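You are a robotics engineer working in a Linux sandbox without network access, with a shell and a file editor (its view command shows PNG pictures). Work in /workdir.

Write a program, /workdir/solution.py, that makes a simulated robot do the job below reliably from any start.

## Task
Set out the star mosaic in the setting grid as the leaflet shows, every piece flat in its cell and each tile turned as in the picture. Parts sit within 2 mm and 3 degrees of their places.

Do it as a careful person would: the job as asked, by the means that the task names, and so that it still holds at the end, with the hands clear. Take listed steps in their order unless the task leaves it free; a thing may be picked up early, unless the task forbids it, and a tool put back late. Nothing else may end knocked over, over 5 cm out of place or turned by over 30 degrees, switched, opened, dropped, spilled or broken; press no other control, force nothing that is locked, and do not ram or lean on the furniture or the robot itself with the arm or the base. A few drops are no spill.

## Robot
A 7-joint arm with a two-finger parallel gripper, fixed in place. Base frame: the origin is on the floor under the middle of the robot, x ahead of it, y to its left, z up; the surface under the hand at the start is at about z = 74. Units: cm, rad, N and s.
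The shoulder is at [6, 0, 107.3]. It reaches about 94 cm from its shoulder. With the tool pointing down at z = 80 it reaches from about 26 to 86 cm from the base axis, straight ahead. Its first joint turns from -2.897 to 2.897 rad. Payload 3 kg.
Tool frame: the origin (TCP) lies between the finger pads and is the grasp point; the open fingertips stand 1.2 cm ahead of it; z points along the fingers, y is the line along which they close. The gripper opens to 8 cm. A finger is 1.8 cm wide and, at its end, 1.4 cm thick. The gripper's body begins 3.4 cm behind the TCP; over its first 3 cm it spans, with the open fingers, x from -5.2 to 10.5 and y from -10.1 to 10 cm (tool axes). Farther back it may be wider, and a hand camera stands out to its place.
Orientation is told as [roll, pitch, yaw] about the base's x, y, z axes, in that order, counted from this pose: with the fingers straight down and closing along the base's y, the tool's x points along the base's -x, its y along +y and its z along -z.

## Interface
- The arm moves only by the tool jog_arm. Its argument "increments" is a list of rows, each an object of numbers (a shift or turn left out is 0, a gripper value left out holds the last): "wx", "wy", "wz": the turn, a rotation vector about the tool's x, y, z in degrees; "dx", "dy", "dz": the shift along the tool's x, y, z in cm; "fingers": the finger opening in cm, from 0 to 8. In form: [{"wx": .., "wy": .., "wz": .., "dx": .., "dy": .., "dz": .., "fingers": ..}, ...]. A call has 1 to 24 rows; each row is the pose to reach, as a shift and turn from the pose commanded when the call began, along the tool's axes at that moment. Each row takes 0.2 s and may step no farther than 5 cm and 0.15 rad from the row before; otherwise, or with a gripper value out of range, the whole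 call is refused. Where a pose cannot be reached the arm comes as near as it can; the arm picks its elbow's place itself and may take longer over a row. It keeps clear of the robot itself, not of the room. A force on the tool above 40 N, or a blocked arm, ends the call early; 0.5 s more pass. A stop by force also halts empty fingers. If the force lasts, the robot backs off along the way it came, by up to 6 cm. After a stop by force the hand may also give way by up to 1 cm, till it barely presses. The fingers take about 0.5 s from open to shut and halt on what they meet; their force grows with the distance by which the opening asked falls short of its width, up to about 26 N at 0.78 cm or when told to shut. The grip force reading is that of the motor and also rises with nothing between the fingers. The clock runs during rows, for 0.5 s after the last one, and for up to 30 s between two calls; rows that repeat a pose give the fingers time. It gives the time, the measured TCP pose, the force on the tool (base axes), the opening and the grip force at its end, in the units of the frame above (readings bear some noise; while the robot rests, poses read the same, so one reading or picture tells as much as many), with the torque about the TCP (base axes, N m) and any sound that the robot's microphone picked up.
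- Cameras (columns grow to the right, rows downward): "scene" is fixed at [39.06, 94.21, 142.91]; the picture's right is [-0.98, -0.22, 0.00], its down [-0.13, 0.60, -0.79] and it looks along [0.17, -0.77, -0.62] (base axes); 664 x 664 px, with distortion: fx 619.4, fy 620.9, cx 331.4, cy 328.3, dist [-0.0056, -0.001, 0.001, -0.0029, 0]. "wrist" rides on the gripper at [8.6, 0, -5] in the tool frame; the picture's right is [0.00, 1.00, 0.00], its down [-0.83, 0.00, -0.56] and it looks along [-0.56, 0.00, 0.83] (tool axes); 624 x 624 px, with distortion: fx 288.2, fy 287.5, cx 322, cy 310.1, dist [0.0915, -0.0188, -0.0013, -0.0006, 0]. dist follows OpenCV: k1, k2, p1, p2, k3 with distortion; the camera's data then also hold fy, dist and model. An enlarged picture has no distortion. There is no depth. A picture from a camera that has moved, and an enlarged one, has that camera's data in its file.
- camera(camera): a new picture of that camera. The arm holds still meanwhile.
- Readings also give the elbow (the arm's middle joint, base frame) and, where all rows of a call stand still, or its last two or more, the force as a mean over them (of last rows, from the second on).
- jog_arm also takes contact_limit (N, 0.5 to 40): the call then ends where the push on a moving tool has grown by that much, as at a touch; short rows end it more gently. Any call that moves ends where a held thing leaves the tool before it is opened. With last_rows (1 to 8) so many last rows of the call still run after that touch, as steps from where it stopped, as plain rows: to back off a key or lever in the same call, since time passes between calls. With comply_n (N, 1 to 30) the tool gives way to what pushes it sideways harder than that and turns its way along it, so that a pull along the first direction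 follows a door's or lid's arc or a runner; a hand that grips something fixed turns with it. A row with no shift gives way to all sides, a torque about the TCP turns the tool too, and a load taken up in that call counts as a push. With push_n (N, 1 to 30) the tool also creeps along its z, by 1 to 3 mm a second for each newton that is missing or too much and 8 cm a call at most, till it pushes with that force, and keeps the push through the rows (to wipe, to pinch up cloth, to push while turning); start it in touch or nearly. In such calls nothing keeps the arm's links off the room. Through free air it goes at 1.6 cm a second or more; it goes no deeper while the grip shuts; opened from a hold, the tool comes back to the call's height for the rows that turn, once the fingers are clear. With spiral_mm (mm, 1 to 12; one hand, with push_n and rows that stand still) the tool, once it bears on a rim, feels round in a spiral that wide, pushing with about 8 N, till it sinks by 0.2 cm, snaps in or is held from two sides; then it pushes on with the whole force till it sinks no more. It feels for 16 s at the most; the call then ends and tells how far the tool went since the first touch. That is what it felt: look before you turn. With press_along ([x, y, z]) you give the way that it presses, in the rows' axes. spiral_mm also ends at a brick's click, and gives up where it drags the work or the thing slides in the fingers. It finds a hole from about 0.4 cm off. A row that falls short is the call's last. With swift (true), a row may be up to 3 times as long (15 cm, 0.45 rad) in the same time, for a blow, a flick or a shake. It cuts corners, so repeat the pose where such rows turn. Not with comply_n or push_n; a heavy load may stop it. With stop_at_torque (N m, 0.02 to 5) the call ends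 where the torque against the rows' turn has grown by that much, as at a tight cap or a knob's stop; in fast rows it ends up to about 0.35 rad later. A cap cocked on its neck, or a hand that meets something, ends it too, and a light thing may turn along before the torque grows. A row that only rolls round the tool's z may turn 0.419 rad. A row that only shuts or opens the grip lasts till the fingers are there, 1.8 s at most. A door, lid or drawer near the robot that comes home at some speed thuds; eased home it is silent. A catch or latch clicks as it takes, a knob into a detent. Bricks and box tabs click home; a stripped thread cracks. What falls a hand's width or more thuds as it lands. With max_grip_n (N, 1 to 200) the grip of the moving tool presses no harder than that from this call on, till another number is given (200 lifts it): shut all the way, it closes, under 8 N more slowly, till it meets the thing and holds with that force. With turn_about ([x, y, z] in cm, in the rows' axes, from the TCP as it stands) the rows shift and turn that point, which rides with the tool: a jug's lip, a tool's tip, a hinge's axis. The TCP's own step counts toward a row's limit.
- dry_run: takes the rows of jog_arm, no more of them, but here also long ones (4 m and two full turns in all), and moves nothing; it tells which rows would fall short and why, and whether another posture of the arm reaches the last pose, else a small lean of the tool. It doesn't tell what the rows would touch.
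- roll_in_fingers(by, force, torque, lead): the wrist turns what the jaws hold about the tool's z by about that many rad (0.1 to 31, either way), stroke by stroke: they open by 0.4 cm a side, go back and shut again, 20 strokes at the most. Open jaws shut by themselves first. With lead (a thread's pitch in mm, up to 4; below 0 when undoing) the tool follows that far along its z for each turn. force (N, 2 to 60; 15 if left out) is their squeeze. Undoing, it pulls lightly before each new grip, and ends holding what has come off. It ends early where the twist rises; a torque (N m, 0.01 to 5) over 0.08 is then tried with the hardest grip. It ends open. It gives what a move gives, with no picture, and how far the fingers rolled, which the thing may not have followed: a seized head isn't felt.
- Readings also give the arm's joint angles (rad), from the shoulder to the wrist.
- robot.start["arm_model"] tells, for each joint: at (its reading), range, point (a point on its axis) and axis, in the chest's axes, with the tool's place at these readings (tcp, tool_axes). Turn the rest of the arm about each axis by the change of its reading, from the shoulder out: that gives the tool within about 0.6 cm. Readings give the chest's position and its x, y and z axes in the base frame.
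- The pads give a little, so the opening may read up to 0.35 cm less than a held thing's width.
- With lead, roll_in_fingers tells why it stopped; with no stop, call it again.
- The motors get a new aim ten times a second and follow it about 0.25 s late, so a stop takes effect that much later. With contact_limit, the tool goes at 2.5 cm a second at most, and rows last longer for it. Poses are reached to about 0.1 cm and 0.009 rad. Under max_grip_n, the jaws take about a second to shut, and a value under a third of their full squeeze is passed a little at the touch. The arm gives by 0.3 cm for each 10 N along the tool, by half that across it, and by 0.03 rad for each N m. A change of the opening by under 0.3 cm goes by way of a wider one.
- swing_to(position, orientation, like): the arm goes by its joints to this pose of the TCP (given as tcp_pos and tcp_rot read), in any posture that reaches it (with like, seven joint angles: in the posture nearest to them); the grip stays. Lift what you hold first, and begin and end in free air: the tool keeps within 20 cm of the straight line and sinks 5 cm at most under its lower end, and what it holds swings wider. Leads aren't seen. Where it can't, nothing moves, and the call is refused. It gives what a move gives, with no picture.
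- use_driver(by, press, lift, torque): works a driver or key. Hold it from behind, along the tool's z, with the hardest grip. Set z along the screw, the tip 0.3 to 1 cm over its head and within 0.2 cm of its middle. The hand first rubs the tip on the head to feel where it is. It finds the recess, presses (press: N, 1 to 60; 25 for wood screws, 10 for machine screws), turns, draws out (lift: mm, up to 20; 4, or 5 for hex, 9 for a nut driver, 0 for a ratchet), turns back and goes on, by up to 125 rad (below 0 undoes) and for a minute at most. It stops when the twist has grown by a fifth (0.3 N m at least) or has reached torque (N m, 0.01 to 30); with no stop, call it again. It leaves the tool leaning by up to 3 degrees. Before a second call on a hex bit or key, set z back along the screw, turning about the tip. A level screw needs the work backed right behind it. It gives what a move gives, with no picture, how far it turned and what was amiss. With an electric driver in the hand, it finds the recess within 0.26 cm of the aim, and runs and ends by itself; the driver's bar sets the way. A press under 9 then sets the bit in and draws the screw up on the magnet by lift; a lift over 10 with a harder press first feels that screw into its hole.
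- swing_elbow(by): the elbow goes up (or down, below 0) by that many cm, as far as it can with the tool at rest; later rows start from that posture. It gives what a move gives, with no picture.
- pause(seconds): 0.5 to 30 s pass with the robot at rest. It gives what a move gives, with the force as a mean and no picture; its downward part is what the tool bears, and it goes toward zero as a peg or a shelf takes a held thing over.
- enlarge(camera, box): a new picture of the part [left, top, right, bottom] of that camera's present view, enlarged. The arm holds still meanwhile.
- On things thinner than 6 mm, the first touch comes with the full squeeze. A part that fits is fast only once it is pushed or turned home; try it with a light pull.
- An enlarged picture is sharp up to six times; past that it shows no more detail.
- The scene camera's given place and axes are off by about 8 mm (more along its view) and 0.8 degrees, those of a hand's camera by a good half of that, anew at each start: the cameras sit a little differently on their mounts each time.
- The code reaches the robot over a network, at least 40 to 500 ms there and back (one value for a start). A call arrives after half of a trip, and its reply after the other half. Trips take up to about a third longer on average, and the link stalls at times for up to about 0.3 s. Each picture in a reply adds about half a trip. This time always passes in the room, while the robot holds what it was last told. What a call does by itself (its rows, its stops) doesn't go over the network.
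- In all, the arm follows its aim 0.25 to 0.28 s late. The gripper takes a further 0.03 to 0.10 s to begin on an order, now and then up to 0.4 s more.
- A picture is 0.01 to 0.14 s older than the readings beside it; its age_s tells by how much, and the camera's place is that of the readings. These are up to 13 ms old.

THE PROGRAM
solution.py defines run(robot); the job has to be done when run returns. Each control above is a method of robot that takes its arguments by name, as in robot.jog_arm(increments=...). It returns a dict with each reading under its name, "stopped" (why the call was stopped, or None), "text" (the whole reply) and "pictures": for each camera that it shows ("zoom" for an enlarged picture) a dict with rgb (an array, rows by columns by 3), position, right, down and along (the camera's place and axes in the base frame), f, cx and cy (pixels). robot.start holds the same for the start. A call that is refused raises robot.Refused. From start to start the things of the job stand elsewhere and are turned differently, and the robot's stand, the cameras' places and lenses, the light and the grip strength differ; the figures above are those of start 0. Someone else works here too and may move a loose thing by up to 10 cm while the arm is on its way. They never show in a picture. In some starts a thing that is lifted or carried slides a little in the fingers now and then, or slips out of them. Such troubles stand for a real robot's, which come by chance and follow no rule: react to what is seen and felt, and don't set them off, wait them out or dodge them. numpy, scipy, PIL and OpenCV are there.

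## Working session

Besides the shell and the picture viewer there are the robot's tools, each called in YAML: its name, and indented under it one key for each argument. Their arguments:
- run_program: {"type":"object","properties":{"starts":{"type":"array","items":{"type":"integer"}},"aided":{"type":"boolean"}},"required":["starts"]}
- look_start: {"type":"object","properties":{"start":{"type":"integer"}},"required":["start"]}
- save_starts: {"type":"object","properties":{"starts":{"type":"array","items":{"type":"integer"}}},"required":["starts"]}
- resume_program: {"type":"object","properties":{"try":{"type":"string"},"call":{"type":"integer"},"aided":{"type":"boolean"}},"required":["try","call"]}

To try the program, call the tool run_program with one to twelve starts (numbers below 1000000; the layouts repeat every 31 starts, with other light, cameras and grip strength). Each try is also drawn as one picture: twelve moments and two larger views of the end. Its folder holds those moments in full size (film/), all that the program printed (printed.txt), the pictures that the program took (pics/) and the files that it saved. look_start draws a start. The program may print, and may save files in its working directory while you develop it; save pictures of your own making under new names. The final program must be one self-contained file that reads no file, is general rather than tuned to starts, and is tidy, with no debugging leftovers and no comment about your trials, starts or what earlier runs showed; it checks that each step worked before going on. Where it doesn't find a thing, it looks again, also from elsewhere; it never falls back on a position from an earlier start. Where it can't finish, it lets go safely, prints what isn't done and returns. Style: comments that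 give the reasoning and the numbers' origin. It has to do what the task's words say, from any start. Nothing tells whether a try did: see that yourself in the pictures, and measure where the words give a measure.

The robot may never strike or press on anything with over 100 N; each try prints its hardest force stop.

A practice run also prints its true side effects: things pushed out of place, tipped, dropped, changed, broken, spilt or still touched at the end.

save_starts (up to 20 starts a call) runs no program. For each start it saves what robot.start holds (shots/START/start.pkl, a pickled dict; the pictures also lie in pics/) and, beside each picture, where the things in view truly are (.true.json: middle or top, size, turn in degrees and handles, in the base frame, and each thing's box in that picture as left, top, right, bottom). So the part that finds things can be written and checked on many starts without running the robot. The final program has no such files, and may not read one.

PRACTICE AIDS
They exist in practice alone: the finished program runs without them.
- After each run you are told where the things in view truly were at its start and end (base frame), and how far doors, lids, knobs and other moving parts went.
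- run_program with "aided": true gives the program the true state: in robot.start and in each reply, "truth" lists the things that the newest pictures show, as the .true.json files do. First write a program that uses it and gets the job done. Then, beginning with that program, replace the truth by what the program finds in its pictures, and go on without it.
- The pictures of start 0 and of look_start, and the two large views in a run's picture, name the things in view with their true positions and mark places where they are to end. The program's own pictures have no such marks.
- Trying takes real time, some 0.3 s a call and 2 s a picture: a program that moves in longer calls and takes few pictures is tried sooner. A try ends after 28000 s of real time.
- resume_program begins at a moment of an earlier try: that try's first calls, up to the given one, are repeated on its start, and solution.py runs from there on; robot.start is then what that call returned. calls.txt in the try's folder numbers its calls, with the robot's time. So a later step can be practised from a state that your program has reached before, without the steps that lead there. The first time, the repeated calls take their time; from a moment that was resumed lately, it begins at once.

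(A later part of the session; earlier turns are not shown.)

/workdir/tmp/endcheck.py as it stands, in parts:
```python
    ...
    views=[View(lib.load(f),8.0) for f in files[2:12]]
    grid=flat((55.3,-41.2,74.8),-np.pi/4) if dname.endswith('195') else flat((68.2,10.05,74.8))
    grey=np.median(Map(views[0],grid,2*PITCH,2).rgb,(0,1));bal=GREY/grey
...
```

run_program:
  starts: [228,229,230,231,232,233,234,235,236,237,238,239]

```text
start 228: the program ran to its end; ended at 1129 s after 491 calls; force stops 0; side effects: none; picture: runs/037_start228/film.png
truly, at the start (base frame, cm): sun mosaic tile middle [49.0, 29.2, 74.5], turned -9.0 degrees; point mosaic tile middle [55.4, -20.7, 74.5], turned 54.0 degrees; point mosaic tile middle [65.2, 29.8, 74.5], turned 84.0 degrees; diamond mosaic tile middle [81.5, 37.9, 74.5], turned -95.0 degrees; border strip middle [62.1, 54.2, 74.5], turned -20.0 degrees; sun mosaic tile middle [66.2, -10.1, 74.5], turned -12.0 degrees; point mosaic tile middle [56.9, 39.6, 74.5], turned 86.0 degrees; point mosaic tile middle [54.1, -8.7, 74.5], turned 173.0 degrees; diamond mosaic tile middle [49.0, 20.8, 74.5], turned -37.0 degrees; border strip middle [74.4, 43.8, 74.5], turned 2.0 degrees; sun mosaic tile middle [80.2, 30.0, 74.5], turned 92.0 degrees; point mosaic tile middle [81.1, -10.8, 74.5], turned -173.0 degrees; point mosaic tile middle [63.6, -17.0, 74.5], turned 92.0 degrees; diamond mosaic tile middle [73.5, -10.0, 74.5], turned -89.0 degrees; border strip middle [74.7, -24.5, 74.5], turned 5.0 degrees; sun mosaic tile middle [90.9, -17.1, 74.5], turned 66.0 degrees
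truly, at the end (base frame, cm): sun mosaic tile middle [70.8, 12.6, 75.3], turned -1.0 degrees; point mosaic tile middle [70.8, 17.9, 75.3], turned 90.0 degrees; point mosaic tile middle [60.4, 7.4, 75.3], turned 90.0 degrees; diamond mosaic tile middle [76.0, 2.2, 75.3], turned -90.0 degrees; border strip middle [68.2, 21.5, 75.3], turned 0.0 degrees; sun mosaic tile middle [65.6, 12.6, 75.3], turned 90.0 degrees; point mosaic tile middle [65.6, 2.2, 75.3], turned -90.0 degrees; point mosaic tile middle [70.8, 2.3, 75.3], turned -180.0 degrees; diamond mosaic tile middle [60.4, 2.2, 75.3], turned -90.0 degrees; border strip middle [68.2, -1.5, 75.3], turned 0.0 degrees; sun mosaic tile middle [70.8, 7.4, 75.3], turned -90.0 degrees; point mosaic tile middle [60.4, 12.7, 75.3], turned 180.0 degrees; point mosaic tile middle [75.9, 7.4, 75.3], turned 0.0 degrees; diamond mosaic tile middle [76.0, 17.8, 75.3], turned 0.0 degrees; border strip middle [79.7, 10.1, 75.3], turned 90.0 degrees; sun mosaic tile middle [65.6, 7.4, 75.3], turned 180.0 degrees
step 4, point 2: the fingers did not close on the piece's width
The mosaic is set out.

start 229: the program ran to its end; ended at 867 s after 474 calls; force stops 0; side effects: none; picture: runs/037_start229/film.png
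truly, at the start (base frame, cm): sun mosaic tile middle [46.9, 28.6, 74.5], turned 3.0 degrees; point mosaic tile middle [47.3, -18.8, 74.5], turned 95.0 degrees; point mosaic tile middle [65.7, 30.7, 74.5], turned 89.0 degrees; diamond mosaic tile middle [82.9, 39.1, 74.5], turned -83.0 degrees; border strip middle [60.4, 52.4, 74.5], turned 6.0 degrees; sun mosaic tile middle [65.7, -7.9, 74.5], turned 7.0 degrees; point mosaic tile middle [57.1, 41.6, 74.5], turned 103.0 degrees; point mosaic tile middle [56.6, -9.1, 74.5], turned 157.0 degrees; diamond mosaic tile middle [46.6, 19.3, 74.5], turned 29.0 degrees; border strip middle [75.1, 46.5, 74.5], turned 1.0 degrees; sun mosaic tile middle [79.8, 31.9, 74.5], turned 93.0 degrees; point mosaic tile middle [80.8, -8.3, 74.5], turned -149.0 degrees; point mosaic tile middle [57.1, -19.4, 74.5], turned 104.0 degrees; diamond mosaic tile middle [73.1, -10.5, 74.5], turned -87.0 degrees; border strip middle [66.2, -26.7, 74.5], turned -7.0 degrees; sun mosaic tile middle [83.2, -20.8, 74.5], turned 104.0 degrees
truly, at the end (base frame, cm): sun mosaic tile middle [70.8, 12.6, 75.3], turned 0.0 degrees; point mosaic tile middle [60.4, 12.6, 75.3], turned 180.0 degrees; point mosaic tile middle [65.6, 17.8, 75.3], turned 0.0 degrees; diamond mosaic tile middle [76.0, 2.2, 75.3], turned -90.0 degrees; border strip middle [68.2, 21.5, 75.3], turned 0.0 degrees; sun mosaic tile middle [65.6, 12.6, 75.3], turned 90.0 degrees; point mosaic tile middle [70.8, 17.8, 75.3], turned 91.0 degrees; point mosaic tile middle [60.4, 7.4, 75.3], turned 90.0 degrees; diamond mosaic tile middle [60.4, 17.8, 75.3], turned 0.0 degrees; border strip middle [68.2, -1.5, 75.3], turned 0.0 degrees; sun mosaic tile middle [70.8, 7.4,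 75.3], turned -90.0 degrees; point mosaic tile middle [65.6, 2.2, 75.3], turned -90.0 degrees; point mosaic tile middle [70.8, 2.2, 75.3], turned 180.0 degrees; diamond mosaic tile middle [60.4, 2.2, 75.3], turned -90.0 degrees; border strip middle [56.7, 10.0, 75.3], turned 90.0 degrees; sun mosaic tile middle [65.6, 7.4, 75.3], turned 180.0 degrees
The mosaic is set out.

start 230: the program ran to its end; ended at 1053 s after 509 calls; force stops 0; side effects: none; picture: runs/037_start230/film.png
truly, at the start (base frame, cm): sun mosaic tile middle [52.8, 38.6, 74.5], turned -30.0 degrees; point mosaic tile middle [47.7, -16.5, 74.5], turned 55.0 degrees; point mosaic tile middle [65.3, 29.0, 74.5], turned 90.0 degrees; diamond mosaic tile middle [81.0, 41.6, 74.5], turned -75.0 degrees; border strip middle [63.7, 55.5, 74.5], turned 7.0 degrees; sun mosaic tile middle [64.5, -9.8, 74.5], turned -7.0 degrees; point mosaic tile middle [63.8, 38.0, 74.5], turned 78.0 degrees; point mosaic tile middle [54.3, -7.4, 74.5], turned 170.0 degrees; diamond mosaic tile middle [58.5, 27.9, 74.5], turned -5.0 degrees; border strip middle [56.6, 48.1, 74.5], turned 7.0 degrees; sun mosaic tile middle [80.5, 29.2, 74.5], turned 103.0 degrees; point mosaic tile middle [79.9, -11.8, 74.5], turned -180.0 degrees; point mosaic tile middle [64.6, -17.7, 74.5], turned 122.0 degrees; diamond mosaic tile middle [72.6, -10.8, 74.5], turned -94.0 degrees; border strip middle [71.9, -25.8, 74.5], turned -3.0 degrees; sun mosaic tile middle [85.2, -20.2, 74.5], turned 98.0 degrees
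truly, at the end (base frame, cm): sun mosaic tile middle [65.6, 12.6, 75.3], turned 90.0 degrees; point mosaic tile middle [76.0, 7.4, 75.3], turned 0.0 degrees; point mosaic tile middle [65.6, 17.8, 75.3], turned 0.0 degrees; diamond mosaic tile middle [76.0, 2.2, 75.3], turned -90.0 degrees; border strip middle [68.2, -1.5, 75.3], turned 0.0 degrees; sun mosaic tile middle [70.8, 12.6, 75.3], turned 0.0 degrees; point mosaic tile middle [70.8, 17.8, 75.3], turned 90.0 degrees; point mosaic tile middle [60.4, 7.4, 75.3], turned 90.0 degrees; diamond mosaic tile middle [60.4, 2.2, 75.3], turned 0.0 degrees; border strip middle [68.2, 21.5, 75.3], turned 0.0 degrees; sun mosaic tile middle [65.6, 7.4, 75.3], turned -180.0 degrees; point mosaic tile middle [76.0, 12.6, 75.3], turned -90.0 degrees; point mosaic tile middle [70.8, 2.2, 75.3], turned -180.0 degrees; diamond mosaic tile middle [76.0, 17.8, 75.3], turned -90.0 degrees; border strip middle [79.7, 10.0, 75.3], turned 90.0 degrees; sun mosaic tile middle [70.8, 7.4, 75.3], turned -90.0 degrees
step 2, sun 4: stopped in row 4: the held thing left the tool; the commanded pose is now the measured one
The mosaic is set out.

start 231: the program ran to its end; ended at 968 s after 513 calls; force stops 0; side effects: none; picture: runs/037_start231/film.png
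truly, at the start (base frame, cm): sun mosaic tile middle [45.3, 29.4, 74.5], turned -36.0 degrees; point mosaic tile middle [48.1, -5.1, 74.5], turned 93.0 degrees; point mosaic tile middle [65.9, 31.0, 74.5], turned 58.0 degrees; diamond mosaic tile middle [82.9, 39.7, 74.5], turned -119.0 degrees; border strip middle [58.0, 52.9, 74.5], turned 1.0 degrees; sun mosaic tile middle [64.5, -9.4, 74.5], turned 9.0 degrees; point mosaic tile middle [62.2, 38.3, 74.5], turned 88.0 degrees; point mosaic tile middle [56.7, -14.8, 74.5], turned -172.0 degrees; diamond mosaic tile middle [53.9, 34.0, 74.5], turned 0.0 degrees; border strip middle [70.4, 46.1, 74.5], turned 3.0 degrees; sun mosaic tile middle [81.0, 30.3, 74.5], turned 115.0 degrees; point mosaic tile middle [80.8, -11.7, 74.5], turned 179.0 degrees; point mosaic tile middle [64.8, -19.1, 74.5], turned 79.0 degrees; diamond mosaic tile middle [73.3, -9.6, 74.5], turned -87.0 degrees; border strip middle [68.9, -27.0, 74.5], turned -5.0 degrees; sun mosaic tile middle [92.4, -14.0, 74.5], turned 64.0 degrees
truly, at the end (base frame, cm): sun mosaic tile middle [70.8, 12.7, 75.3], turned 0.0 degrees; point mosaic tile middle [60.4, 7.4, 75.3], turned 90.0 degrees; point mosaic tile middle [65.6, 17.8, 75.3], turned 0.0 degrees; diamond mosaic tile middle [76.0, 2.2, 75.3], turned -180.0 degrees; border strip middle [68.2, 21.5, 75.3], turned 0.0 degrees; sun mosaic tile middle [65.6, 12.7, 75.3], turned 90.0 degrees; point mosaic tile middle [70.8, 17.9, 75.3], turned 90.0 degrees; point mosaic tile middle [75.9, 7.5, 75.3], turned 0.0 degrees; diamond mosaic tile middle [60.4, 17.8, 75.3], turned 0.0 degrees; border strip middle [56.7, 10.0, 75.3], turned -90.0 degrees; sun mosaic tile middle [65.6, 7.4,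 75.3], turned -180.0 degrees; point mosaic tile middle [65.6, 2.2, 75.3], turned -90.0 degrees; point mosaic tile middle [70.7, 2.2, 75.3], turned -180.0 degrees; diamond mosaic tile middle [76.0, 17.8, 75.3], turned -90.0 degrees; border strip middle [79.7, 10.1, 75.3], turned 90.0 degrees; sun mosaic tile middle [70.8, 7.4, 75.3], turned -90.0 degrees
The mosaic is set out.

start 232: the program ran to its end; ended at 1127 s after 510 calls; force stops 0; side effects: none; picture: runs/037_start232/film.png
truly, at the start (base frame, cm): sun mosaic tile middle [50.7, 39.2, 74.5], turned -29.0 degrees; point mosaic tile middle [53.2, -21.4, 74.5], turned 106.0 degrees; point mosaic tile middle [63.7, 30.3, 74.5], turned 93.0 degrees; diamond mosaic tile middle [81.2, 38.1, 74.5], turned -72.0 degrees; border strip middle [66.4, 52.2, 74.5], turned -12.0 degrees; sun mosaic tile middle [64.0, -10.9, 74.5], turned -15.0 degrees; point mosaic tile middle [64.8, 38.6, 74.5], turned 91.0 degrees; point mosaic tile middle [46.8, -2.8, 74.5], turned -159.0 degrees; diamond mosaic tile middle [55.4, 30.9, 74.5], turned -19.0 degrees; border strip middle [69.5, 44.2, 74.5], turned -1.0 degrees; sun mosaic tile middle [80.3, 28.0, 74.5], turned 88.0 degrees; point mosaic tile middle [83.3, -8.2, 74.5], turned 154.0 degrees; point mosaic tile middle [64.1, -18.4, 74.5], turned 96.0 degrees; diamond mosaic tile middle [75.2, -8.1, 74.5], turned -102.0 degrees; border strip middle [71.5, -26.1, 74.5], turned -10.0 degrees; sun mosaic tile middle [83.5, -16.0, 74.5], turned 84.0 degrees
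truly, at the end (base frame, cm): sun mosaic tile middle [65.6, 12.6, 75.3], turned 90.0 degrees; point mosaic tile middle [70.8, 17.8, 75.3], turned 90.0 degrees; point mosaic tile middle [65.6, 17.8, 75.3], turned 0.0 degrees; diamond mosaic tile middle [76.0, 2.2, 75.3], turned -90.0 degrees; border strip middle [68.2, -1.5, 75.3], turned 0.0 degrees; sun mosaic tile middle [70.8, 12.6, 75.3], turned 0.0 degrees; point mosaic tile middle [76.0, 7.4, 75.3], turned 0.0 degrees; point mosaic tile middle [60.4, 7.4, 75.3], turned 90.0 degrees; diamond mosaic tile middle [60.4, 2.2, 75.3], turned -90.0 degrees; border strip middle [68.2, 21.5, 75.3], turned 0.0 degrees; sun mosaic tile middle [65.6, 7.4, 75.3], turned -180.0 degrees; point mosaic tile middle [60.4, 12.6, 75.3], turned -180.0 degrees; point mosaic tile middle [70.8, 2.2, 75.3], turned 180.0 degrees; diamond mosaic tile middle [76.0, 17.8, 75.3], turned -90.0 degrees; border strip middle [79.7, 10.0, 75.3], turned 90.0 degrees; sun mosaic tile middle [70.8, 7.4, 75.3], turned -90.0 degrees
step 2, sun 4: the piece is not felt where it was seen
step 3, point 4: stopped in row 10: the held thing left the tool; the commanded pose is now the measured one
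step 5, diamond 3: stopped in row 5: the held thing left the tool; the commanded pose is now the measured one
The mosaic is set out.

start 233: the program ran to its end; ended at 889 s after 486 calls; force stops 0; side effects: none; picture: runs/037_start233/film.png
truly, at the start (base frame, cm): sun mosaic tile middle [48.8, 34.9, 74.5], turned 32.0 degrees; point mosaic tile middle [48.1, -5.4, 74.5], turned 86.0 degrees; point mosaic tile middle [65.2, 31.5, 74.5], turned 81.0 degrees; diamond mosaic tile middle [82.0, 37.6, 74.5], turned -80.0 degrees; border strip middle [66.4, 51.3, 74.5], turned -10.0 degrees; sun mosaic tile middle [64.0, -8.9, 74.5], turned -7.0 degrees; point mosaic tile middle [65.6, 39.1, 74.5], turned 96.0 degrees; point mosaic tile middle [55.4, -8.5, 74.5], turned 178.0 degrees; diamond mosaic tile middle [46.8, 25.6, 74.5], turned -10.0 degrees; border strip middle [68.2, 45.2, 74.5], turned 0.0 degrees; sun mosaic tile middle [83.1, 28.6, 74.5], turned 84.0 degrees; point mosaic tile middle [83.5, -11.8, 74.5], turned 179.0 degrees; point mosaic tile middle [62.8, -18.6, 74.5], turned 103.0 degrees; diamond mosaic tile middle [76.1, -9.1, 74.5], turned -99.0 degrees; border strip middle [65.3, -25.2, 74.5], turned -7.0 degrees; sun mosaic tile middle [91.1, -17.7, 74.5], turned 113.0 degrees
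truly, at the end (base frame, cm): sun mosaic tile middle [70.8, 12.6, 75.3], turned 0.0 degrees; point mosaic tile middle [70.8, 2.3, 75.3], turned -180.0 degrees; point mosaic tile middle [65.6, 17.8, 75.3], turned 0.0 degrees; diamond mosaic tile middle [76.0, 2.2, 75.3], turned -90.0 degrees; border strip middle [68.2, -1.5, 75.3], turned 0.0 degrees; sun mosaic tile middle [65.6, 12.6, 75.3], turned 90.0 degrees; point mosaic tile middle [70.8, 17.9, 75.3], turned 90.0 degrees; point mosaic tile middle [60.4, 7.4, 75.3], turned 90.0 degrees; diamond mosaic tile middle [60.4, 17.8, 75.3], turned 0.0 degrees; border strip middle [68.2, 21.5, 75.3], turned 0.0 degrees; sun mosaic tile middle [70.8, 7.5, 75.3], turned -90.0 degrees; point mosaic tile middle [65.6, 2.2, 75.3], turned -89.0 degrees; point mosaic tile middle [75.9, 7.4, 75.3], turned 0.0 degrees; diamond mosaic tile middle [76.0, 17.9, 75.3], turned -90.0 degrees; border strip middle [56.7, 10.0, 75.3], turned 90.0 degrees; sun mosaic tile middle [65.6, 7.4, 75.3], turned 180.0 degrees
The mosaic is set out.

start 234: the program ran to its end; ended at 914 s after 483 calls; force stops 0; side effects: none; picture: runs/037_start234/film.png
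truly, at the start (base frame, cm): sun mosaic tile middle [42.6, 33.4, 74.5], turned -1.0 degrees; point mosaic tile middle [46.9, -9.5, 74.5], turned 72.0 degrees; point mosaic tile middle [64.7, 29.3, 74.5], turned 73.0 degrees; diamond mosaic tile middle [83.3, 39.7, 74.5], turned -74.0 degrees; border strip middle [59.1, 51.1, 74.5], turned -6.0 degrees; sun mosaic tile middle [66.1, -9.9, 74.5], turned 10.0 degrees; point mosaic tile middle [64.0, 37.7, 74.5], turned 95.0 degrees; point mosaic tile middle [54.8, -12.8, 74.5], turned 178.0 degrees; diamond mosaic tile middle [50.1, 25.0, 74.5], turned -24.0 degrees; border strip middle [65.5, 44.7, 74.5], turned -6.0 degrees; sun mosaic tile middle [80.2, 32.1, 74.5], turned 96.0 degrees; point mosaic tile middle [80.1, -9.2, 74.5], turned -173.0 degrees; point mosaic tile middle [63.2, -19.4, 74.5], turned 78.0 degrees; diamond mosaic tile middle [73.1, -9.1, 74.5], turned -89.0 degrees; border strip middle [66.9, -25.8, 74.5], turned -3.0 degrees; sun mosaic tile middle [85.6, -20.0, 74.5], turned 75.0 degrees
truly, at the end (base frame, cm): sun mosaic tile middle [70.8, 12.6, 75.3], turned 0.0 degrees; point mosaic tile middle [70.8, 17.8, 75.3], turned 90.0 degrees; point mosaic tile middle [65.6, 17.9, 75.3], turned 0.0 degrees; diamond mosaic tile middle [76.0, 2.2, 75.3], turned -90.0 degrees; border strip middle [56.7, 10.0, 75.3], turned -90.0 degrees; sun mosaic tile middle [65.6, 12.6, 75.3], turned 90.0 degrees; point mosaic tile middle [60.4, 7.4, 75.3], turned 90.0 degrees; point mosaic tile middle [70.7, 2.3, 75.3], turned -180.0 degrees; diamond mosaic tile middle [60.4, 17.8, 75.3], turned 0.0 degrees; border strip middle [68.2, 21.5, 75.3], turned 0.0 degrees; sun mosaic tile middle [65.6, 7.4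, 75.3], turned -180.0 degrees; point mosaic tile middle [65.6, 2.2, 75.3], turned -90.0 degrees; point mosaic tile middle [76.0, 7.4, 75.3], turned 0.0 degrees; diamond mosaic tile middle [76.0, 17.8, 75.3], turned -89.0 degrees; border strip middle [79.7, 10.0, 75.3], turned 90.0 degrees; sun mosaic tile middle [70.8, 7.5, 75.3], turned -90.0 degrees
The mosaic is set out.

start 235: the program ran to its end; ended at 891 s after 488 calls; force stops 0; side effects: none; picture: runs/037_start235/film.png
truly, at the start (base frame, cm): sun mosaic tile middle [44.5, 27.0, 74.5], turned -8.0 degrees; point mosaic tile middle [47.5, -6.2, 74.5], turned 90.0 degrees; point mosaic tile middle [63.9, 31.9, 74.5], turned 88.0 degrees; diamond mosaic tile middle [81.3, 38.1, 74.5], turned -77.0 degrees; border strip middle [58.2, 50.6, 74.5], turned -4.0 degrees; sun mosaic tile middle [64.3, -11.2, 74.5], turned 1.0 degrees; point mosaic tile middle [64.7, 38.4, 74.5], turned 89.0 degrees; point mosaic tile middle [44.1, 1.7, 74.5], turned 167.0 degrees; diamond mosaic tile middle [51.8, 31.0, 74.5], turned 18.0 degrees; border strip middle [76.5, 44.8, 74.5], turned 8.0 degrees; sun mosaic tile middle [80.3, 30.0, 74.5], turned 85.0 degrees; point mosaic tile middle [80.9, -11.0, 74.5], turned -180.0 degrees; point mosaic tile middle [53.6, -16.6, 74.5], turned 58.0 degrees; diamond mosaic tile middle [72.7, -10.6, 74.5], turned -78.0 degrees; border strip middle [65.8, -25.8, 74.5], turned -11.0 degrees; sun mosaic tile middle [85.6, -20.2, 74.5], turned 117.0 degrees
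truly, at the end (base frame, cm): sun mosaic tile middle [70.8, 12.6, 75.3], turned 0.0 degrees; point mosaic tile middle [70.8, 2.3, 75.3], turned -180.0 degrees; point mosaic tile middle [60.4, 12.6, 75.3], turned -180.0 degrees; diamond mosaic tile middle [76.0, 2.2, 75.3], turned -89.0 degrees; border strip middle [68.2, 21.5, 75.3], turned 0.0 degrees; sun mosaic tile middle [65.6, 12.6, 75.3], turned 90.0 degrees; point mosaic tile middle [65.6, 2.2, 75.3], turned -90.0 degrees; point mosaic tile middle [60.4, 7.5, 75.3], turned 90.0 degrees; diamond mosaic tile middle [60.4, 17.8, 75.3], turned 0.0 degrees; border strip middle [68.2, -1.5, 75.3], turned 0.0 degrees; sun mosaic tile middle [65.6, 7.4, 75.3], turned -180.0 degrees; point mosaic tile middle [70.8, 17.9, 75.3], turned 90.0 degrees; point mosaic tile middle [65.6, 17.8, 75.3], turned 0.0 degrees; diamond mosaic tile middle [60.4, 2.2, 75.3], turned -90.0 degrees; border strip middle [79.7, 10.1, 75.3], turned 90.0 degrees; sun mosaic tile middle [70.8, 7.5, 75.3], turned -90.0 degrees
step 4, point 4: stopped in row 24: the held thing left the tool; the commanded pose is now the measured one
The mosaic is set out.

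start 236: the program ran to its end; ended at 1035 s after 528 calls; force stops 0; side effects: none; picture: runs/037_start236/film.png
truly, at the start (base frame, cm): sun mosaic tile middle [54.3, 37.7, 74.5], turned 18.0 degrees; point mosaic tile middle [55.1, -17.6, 74.5], turned 66.0 degrees; point mosaic tile middle [64.7, 30.1, 74.5], turned 48.0 degrees; diamond mosaic tile middle [83.9, 38.8, 74.5], turned -107.0 degrees; border strip middle [69.7, 54.5, 74.5], turned 6.0 degrees; sun mosaic tile middle [63.6, -10.8, 74.5], turned -3.0 degrees; point mosaic tile middle [62.8, 41.2, 74.5], turned 74.0 degrees; point mosaic tile middle [44.9, 0.6, 74.5], turned 161.0 degrees; diamond mosaic tile middle [54.9, 27.9, 74.5], turned 6.0 degrees; border strip middle [62.0, 48.3, 74.5], turned 2.0 degrees; sun mosaic tile middle [80.5, 28.5, 74.5], turned 84.0 degrees; point mosaic tile middle [81.6, -10.8, 74.5], turned 168.0 degrees; point mosaic tile middle [65.1, -19.0, 74.5], turned 86.0 degrees; diamond mosaic tile middle [71.6, -10.1, 74.5], turned -71.0 degrees; border strip middle [62.2, -26.4, 74.5], turned -5.0 degrees; sun mosaic tile middle [84.7, -20.3, 74.5], turned 101.0 degrees
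truly, at the end (base frame, cm): sun mosaic tile middle [65.6, 12.6, 75.3], turned 90.0 degrees; point mosaic tile middle [70.8, 2.2, 75.3], turned 180.0 degrees; point mosaic tile middle [65.6, 17.8, 75.3], turned 0.0 degrees; diamond mosaic tile middle [76.0, 2.2, 75.3], turned -90.0 degrees; border strip middle [68.2, -1.5, 75.3], turned 0.0 degrees; sun mosaic tile middle [70.8, 12.6, 75.3], turned 0.0 degrees; point mosaic tile middle [70.8, 17.8, 75.3], turned 90.0 degrees; point mosaic tile middle [60.4, 7.4, 75.3], turned 90.0 degrees; diamond mosaic tile middle [60.4, 17.8, 75.3], turned 0.0 degrees; border strip middle [68.2, 21.5, 75.3], turned 0.0 degrees; sun mosaic tile middle [65.6, 7.4, 75.3], turned 180.0 degrees; point mosaic tile middle [60.4, 12.6, 75.3], turned 180.0 degrees; point mosaic tile middle [76.0, 7.4, 75.3], turned 0.0 degrees; diamond mosaic tile middle [76.0, 17.8, 75.3], turned -90.0 degrees; border strip middle [79.7, 10.0, 75.3], turned 90.0 degrees; sun mosaic tile middle [70.8, 7.4, 75.3], turned -89.0 degrees
step 2, sun 3: stopped in row 5: the held thing left the tool; the commanded pose is now the measured one
step 2, sun 4: the piece is not felt where it was seen
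step 6, strip 4: stopped in row 11: the held thing left the tool; the commanded pose is now the measured one
The mosaic is set out.

start 237: the program ran to its end; ended at 1010 s after 552 calls; force stops 1, the hardest at 40 N; side effects: none; picture: runs/037_start237/film.png
truly, at the start (base frame, cm): sun mosaic tile middle [49.7, 39.3, 74.5], turned 19.0 degrees; point mosaic tile middle [45.4, -11.5, 74.5], turned 119.0 degrees; point mosaic tile middle [63.8, 30.7, 74.5], turned 85.0 degrees; diamond mosaic tile middle [82.7, 38.0, 74.5], turned -93.0 degrees; border strip middle [71.6, 52.5, 74.5], turned -2.0 degrees; sun mosaic tile middle [65.6, -9.9, 74.5], turned -17.0 degrees; point mosaic tile middle [65.7, 38.8, 74.5], turned 87.0 degrees; point mosaic tile middle [49.1, -1.9, 74.5], turned 166.0 degrees; diamond mosaic tile middle [49.6, 30.9, 74.5], turned -20.0 degrees; border strip middle [73.4, 46.0, 74.5], turned -10.0 degrees; sun mosaic tile middle [81.1, 29.6, 74.5], turned 94.0 degrees; point mosaic tile middle [81.6, -11.4, 74.5], turned -178.0 degrees; point mosaic tile middle [56.2, -12.1, 74.5], turned 81.0 degrees; diamond mosaic tile middle [73.0, -7.8, 74.5], turned -91.0 degrees; border strip middle [58.4, -26.4, 74.5], turned 8.0 degrees; sun mosaic tile middle [89.2, -14.5, 74.5], turned 57.0 degrees
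truly, at the end (base frame, cm): sun mosaic tile middle [70.8, 12.6, 75.3], turned 0.0 degrees; point mosaic tile middle [65.6, 2.2, 75.3], turned -90.0 degrees; point mosaic tile middle [65.6, 17.8, 75.3], turned 0.0 degrees; diamond mosaic tile middle [76.0, 2.2, 75.3], turned -90.0 degrees; border strip middle [68.2, -1.5, 75.3], turned 0.0 degrees; sun mosaic tile middle [65.6, 12.6, 75.3], turned 90.0 degrees; point mosaic tile middle [70.8, 17.8, 75.3], turned 90.0 degrees; point mosaic tile middle [60.4, 7.4, 75.3], turned 90.0 degrees; diamond mosaic tile middle [60.4, 17.8, 75.3], turned 0.0 degrees; border strip middle [56.7, 10.0, 75.3], turned -90.0 degrees; sun mosaic tile middle [70.8, 7.4, 75.3], turned -90.0 degrees; point mosaic tile middle [60.4, 12.6, 75.3], turned -179.0 degrees; point mosaic tile middle [70.8, 2.2, 75.3], turned 180.0 degrees; diamond mosaic tile middle [76.0, 17.8, 75.3], turned 0.0 degrees; border strip middle [79.7, 10.0, 75.3], turned 90.0 degrees; sun mosaic tile middle [65.6, 7.4, 75.3], turned 180.0 degrees
step 2, sun 1: stopped in row 5: the held thing left the tool; the commanded pose is now the measured one
step 2, sun 3: stopped in row 23: the held thing left the tool; the commanded pose is now the measured one
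step 4, point 4: stopped in row 1: the force on the tool passed its limit at 40 N (the readings are from after the stop); the commanded pose is now the measured one
step 5, diamond 4: stopped in row 14: the held thing left the tool; the commanded pose is now the measured one
step 6, strip 4: stopped in row 16: the held thing left the tool; the commanded pose is now the measured one
The mosaic is set out.

start 238: the program ran to its end; ended at 1083 s after 495 calls; force stops 0; side effects: none; picture: runs/037_start238/film.png
truly, at the start (base frame, cm): sun mosaic tile middle [46.6, 35.2, 74.5], turned 40.0 degrees; point mosaic tile middle [45.6, -8.4, 74.5], turned 77.0 degrees; point mosaic tile middle [63.2, 28.3, 74.5], turned 79.0 degrees; diamond mosaic tile middle [81.7, 36.8, 74.5], turned -105.0 degrees; border strip middle [65.8, 52.6, 74.5], turned 15.0 degrees; sun mosaic tile middle [64.7, -11.0, 74.5], turned -2.0 degrees; point mosaic tile middle [61.5, 37.3, 74.5], turned 78.0 degrees; point mosaic tile middle [46.2, -0.8, 74.5], turned 169.0 degrees; diamond mosaic tile middle [48.3, 22.2, 74.5], turned 3.0 degrees; border strip middle [76.4, 45.4, 74.5], turned -4.0 degrees; sun mosaic tile middle [81.4, 29.7, 74.5], turned 94.0 degrees; point mosaic tile middle [81.5, -10.0, 74.5], turned 176.0 degrees; point mosaic tile middle [53.5, -9.2, 74.5], turned 114.0 degrees; diamond mosaic tile middle [74.6, -8.2, 74.5], turned -81.0 degrees; border strip middle [72.8, -26.3, 74.5], turned 2.0 degrees; sun mosaic tile middle [88.6, -19.1, 74.5], turned 71.0 degrees
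truly, at the end (base frame, cm): sun mosaic tile middle [70.8, 12.6, 75.3], turned 0.0 degrees; point mosaic tile middle [70.7, 17.8, 75.3], turned 90.0 degrees; point mosaic tile middle [65.6, 17.8, 75.3], turned 0.0 degrees; diamond mosaic tile middle [76.0, 2.2, 75.3], turned -90.0 degrees; border strip middle [68.2, 21.6, 75.3], turned 0.0 degrees; sun mosaic tile middle [65.6, 12.6, 75.3], turned 90.0 degrees; point mosaic tile middle [60.4, 12.6, 75.3], turned -180.0 degrees; point mosaic tile middle [60.4, 7.4, 75.3], turned 90.0 degrees; diamond mosaic tile middle [60.4, 17.8, 75.3], turned 0.0 degrees; border strip middle [68.2, -1.5, 75.3], turned 0.0 degrees; sun mosaic tile middle [70.8, 7.4, 75.3], turned -90.0 degrees; point mosaic tile middle [65.6, 2.2, 75.3], turned -90.0 degrees; point mosaic tile middle [70.8, 2.2, 75.3], turned -180.0 degrees; diamond mosaic tile middle [76.0, 17.9, 75.3], turned -90.0 degrees; border strip middle [79.7, 10.0, 75.3], turned 90.0 degrees; sun mosaic tile middle [65.6, 7.5, 75.3], turned 180.0 degrees
The mosaic is set out.

start 239: the program ran to its end; ended at 992 s after 508 calls; force stops 0; side effects: none; picture: runs/037_start239/film.png
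truly, at the start (base frame, cm): sun mosaic tile middle [45.7, 33.8, 74.5], turned 3.0 degrees; point mosaic tile middle [48.7, -9.1, 74.5], turned 107.0 degrees; point mosaic tile middle [64.8, 30.9, 74.5], turned 94.0 degrees; diamond mosaic tile middle [80.7, 40.9, 74.5], turned -92.0 degrees; border strip middle [70.8, 54.5, 74.5], turned 13.0 degrees; sun mosaic tile middle [62.7, -7.8, 74.5], turned -3.0 degrees; point mosaic tile middle [63.0, 38.2, 74.5], turned 116.0 degrees; point mosaic tile middle [56.2, -9.7, 74.5], turned 178.0 degrees; diamond mosaic tile middle [47.8, 23.8, 74.5], turned 4.0 degrees; border strip middle [61.4, 45.2, 74.5], turned -4.0 degrees; sun mosaic tile middle [84.6, 30.6, 74.5], turned 73.0 degrees; point mosaic tile middle [82.0, -8.4, 74.5], turned -178.0 degrees; point mosaic tile middle [58.0, -17.6, 74.5], turned 111.0 degrees; diamond mosaic tile middle [70.3, -11.7, 74.5], turned -85.0 degrees; border strip middle [68.5, -25.7, 74.5], turned -7.0 degrees; sun mosaic tile middle [81.6, -18.3, 74.5], turned 74.0 degrees
truly, at the end (base frame, cm): sun mosaic tile middle [70.8, 12.7, 75.3], turned 0.0 degrees; point mosaic tile middle [70.8, 2.2, 75.3], turned -180.0 degrees; point mosaic tile middle [60.4, 7.4, 75.3], turned 90.0 degrees; diamond mosaic tile middle [76.0, 2.3, 75.3], turned -90.0 degrees; border strip middle [68.2, -1.5, 75.3], turned 0.0 degrees; sun mosaic tile middle [65.6, 7.4, 75.3], turned -180.0 degrees; point mosaic tile middle [70.8, 17.8, 75.3], turned 90.0 degrees; point mosaic tile middle [60.4, 12.6, 75.3], turned -180.0 degrees; diamond mosaic tile middle [60.4, 17.9, 75.3], turned 0.0 degrees; border strip middle [68.2, 21.5, 75.3], turned 0.0 degrees; sun mosaic tile middle [70.8,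 7.5, 75.3], turned -90.0 degrees; point mosaic tile middle [76.0, 7.5, 75.3], turned 0.0 degrees; point mosaic tile middle [65.6, 2.3, 75.3], turned -90.0 degrees; diamond mosaic tile middle [76.0, 17.8, 75.3], turned -90.0 degrees; border strip middle [56.7, 10.0, 75.3], turned 90.0 degrees; sun mosaic tile middle [65.6, 12.6, 75.3], turned 90.0 degrees
step 3, point 2: stopped in row 11: the held thing left the tool; the commanded pose is now the measured one
step 6, strip 4: stopped in row 1: the held thing left the tool; the commanded pose is now the measured one
The mosaic is set out.
```

```bash
cd /workdir && cp solution.py dev/solution_run037.py && rm -rf dev/parts_v12 && cp -r dev/parts dev/parts_v12 && sed -i "s/dname.endswith('195')/int(dname.split('start')[-1])%31==9/" tmp/endcheck.py && python tmp/endcheck.py 037; cat runs/037_*/printed.txt | sed 's/^step [^:]*: //; s/in row [0-9]*//' | sort | uniq -c
```

```text
tart228 [68.18 9.98 74.80] yaw 0.0 tilt 0.0,0.0 tiles max 1.0 mm 0.7 deg minscore 0.97 | strips 0.4/0.3/0.81 1.1/0.1/0.99 0.8/0.1/0.91 1.2/0.0/1.00
tart229 [68.16 9.98 74.80] yaw 0.0 tilt 0.0,0.0 tiles max 0.7 mm 0.8 deg minscore 0.98 | strips 0.5/0.0/0.83 1.3/0.2/0.84 1.2/0.0/0.88 1.5/0.0/0.99
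tart230 [68.14 10.03 74.80] yaw -0.1 tilt 0.0,0.0 tiles max 1.3 mm 0.8 deg minscore 0.96 | strips 0.7/0.2/0.80 0.8/0.1/0.89 1.1/0.0/0.95 0.8/0.3/0.94
tart231 [68.16 9.99 74.80] yaw -0.0 tilt 0.0,0.0 tiles max 1.3 mm 0.6 deg minscore 0.96 | strips 0.6/0.3/0.80 0.9/0.1/0.89 1.2/0.0/0.85 1.3/0.1/0.96
tart232 [68.23 9.95 74.80] yaw 0.0 tilt 0.0,0.0 tiles max 1.1 mm 1.1 deg minscore 0.49 | strips 0.3/0.1/0.80 0.8/0.1/0.80 0.3/0.5/0.89 0.8/0.2/0.82
tart233 [68.19 9.97 74.80] yaw 0.0 tilt 0.0,0.0 tiles max 1.0 mm 0.5 deg minscore 0.93 | strips 0.6/0.1/0.80 1.1/0.2/0.79 0.5/0.2/0.78 1.2/0.3/0.89
tart234 [68.19 10.10 74.80] yaw 0.0 tilt 0.0,0.0 tiles max 0.8 mm 0.5 deg minscore 0.83 | strips 0.4/0.1/0.80 0.6/0.2/0.85 0.5/0.7/0.79 0.5/0.2/0.80
tart235 [68.18 10.02 74.80] yaw 0.1 tilt 0.0,0.0 tiles max 0.9 mm 0.7 deg minscore 0.91 | strips 1.0/0.4/0.80 1.0/0.1/0.81 0.5/0.1/0.75 1.0/0.1/1.00
tart236 [68.12 10.02 74.80] yaw -0.0 tilt 0.0,0.0 tiles max 0.9 mm 0.8 deg minscore 0.98 | strips 0.5/0.1/0.80 1.0/0.2/0.84 1.0/0.1/0.86 1.1/0.0/1.00
tart237 [68.25 10.00 74.80] yaw 0.0 tilt 0.0,0.0 tiles max 0.8 mm 0.8 deg minscore 0.92 | strips 1.2/0.1/0.80 0.9/0.3/0.90 0.4/0.7/0.81 1.3/0.1/0.89
tart238 [68.26 10.05 74.80] yaw 0.0 tilt 0.0,0.0 tiles max 1.5 mm 0.7 deg minscore 0.91 | strips 0.5/0.1/0.80 1.4/0.2/0.96 0.8/0.5/0.89 1.0/0.1/0.88
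tart239 [68.19 9.98 74.80] yaw 0.0 tilt 0.0,0.0 tiles max 1.0 mm 0.7 deg minscore 0.96 | strips 1.1/0.1/0.75 0.6/0.2/0.92 1.2/0.0/0.82 1.2/0.0/0.97
     12 The mosaic is set out.
      1 stopped : the force on the tool passed its limit at 40 N (the readings are from after the stop); the commanded pose is now the measured one
     12 stopped : the held thing left the tool; the commanded pose is now the measured one
      1 the fingers did not close on the piece's width
      2 the piece is not felt where it was seen
```

```bash
cd /workdir && grep -n -i "40 N\|force on" runs/037_start237/calls.txt | head; head -5 runs/037_start237/calls.txt; ls runs/037_start237
```

```text
1 3.2 s jog_arm
2 3.3 s camera
3 5.1 s jog_arm
4 5.2 s camera
5 8.5 s jog_arm
calls.txt
film
film.png
pics
printed.txt
solution.py
```

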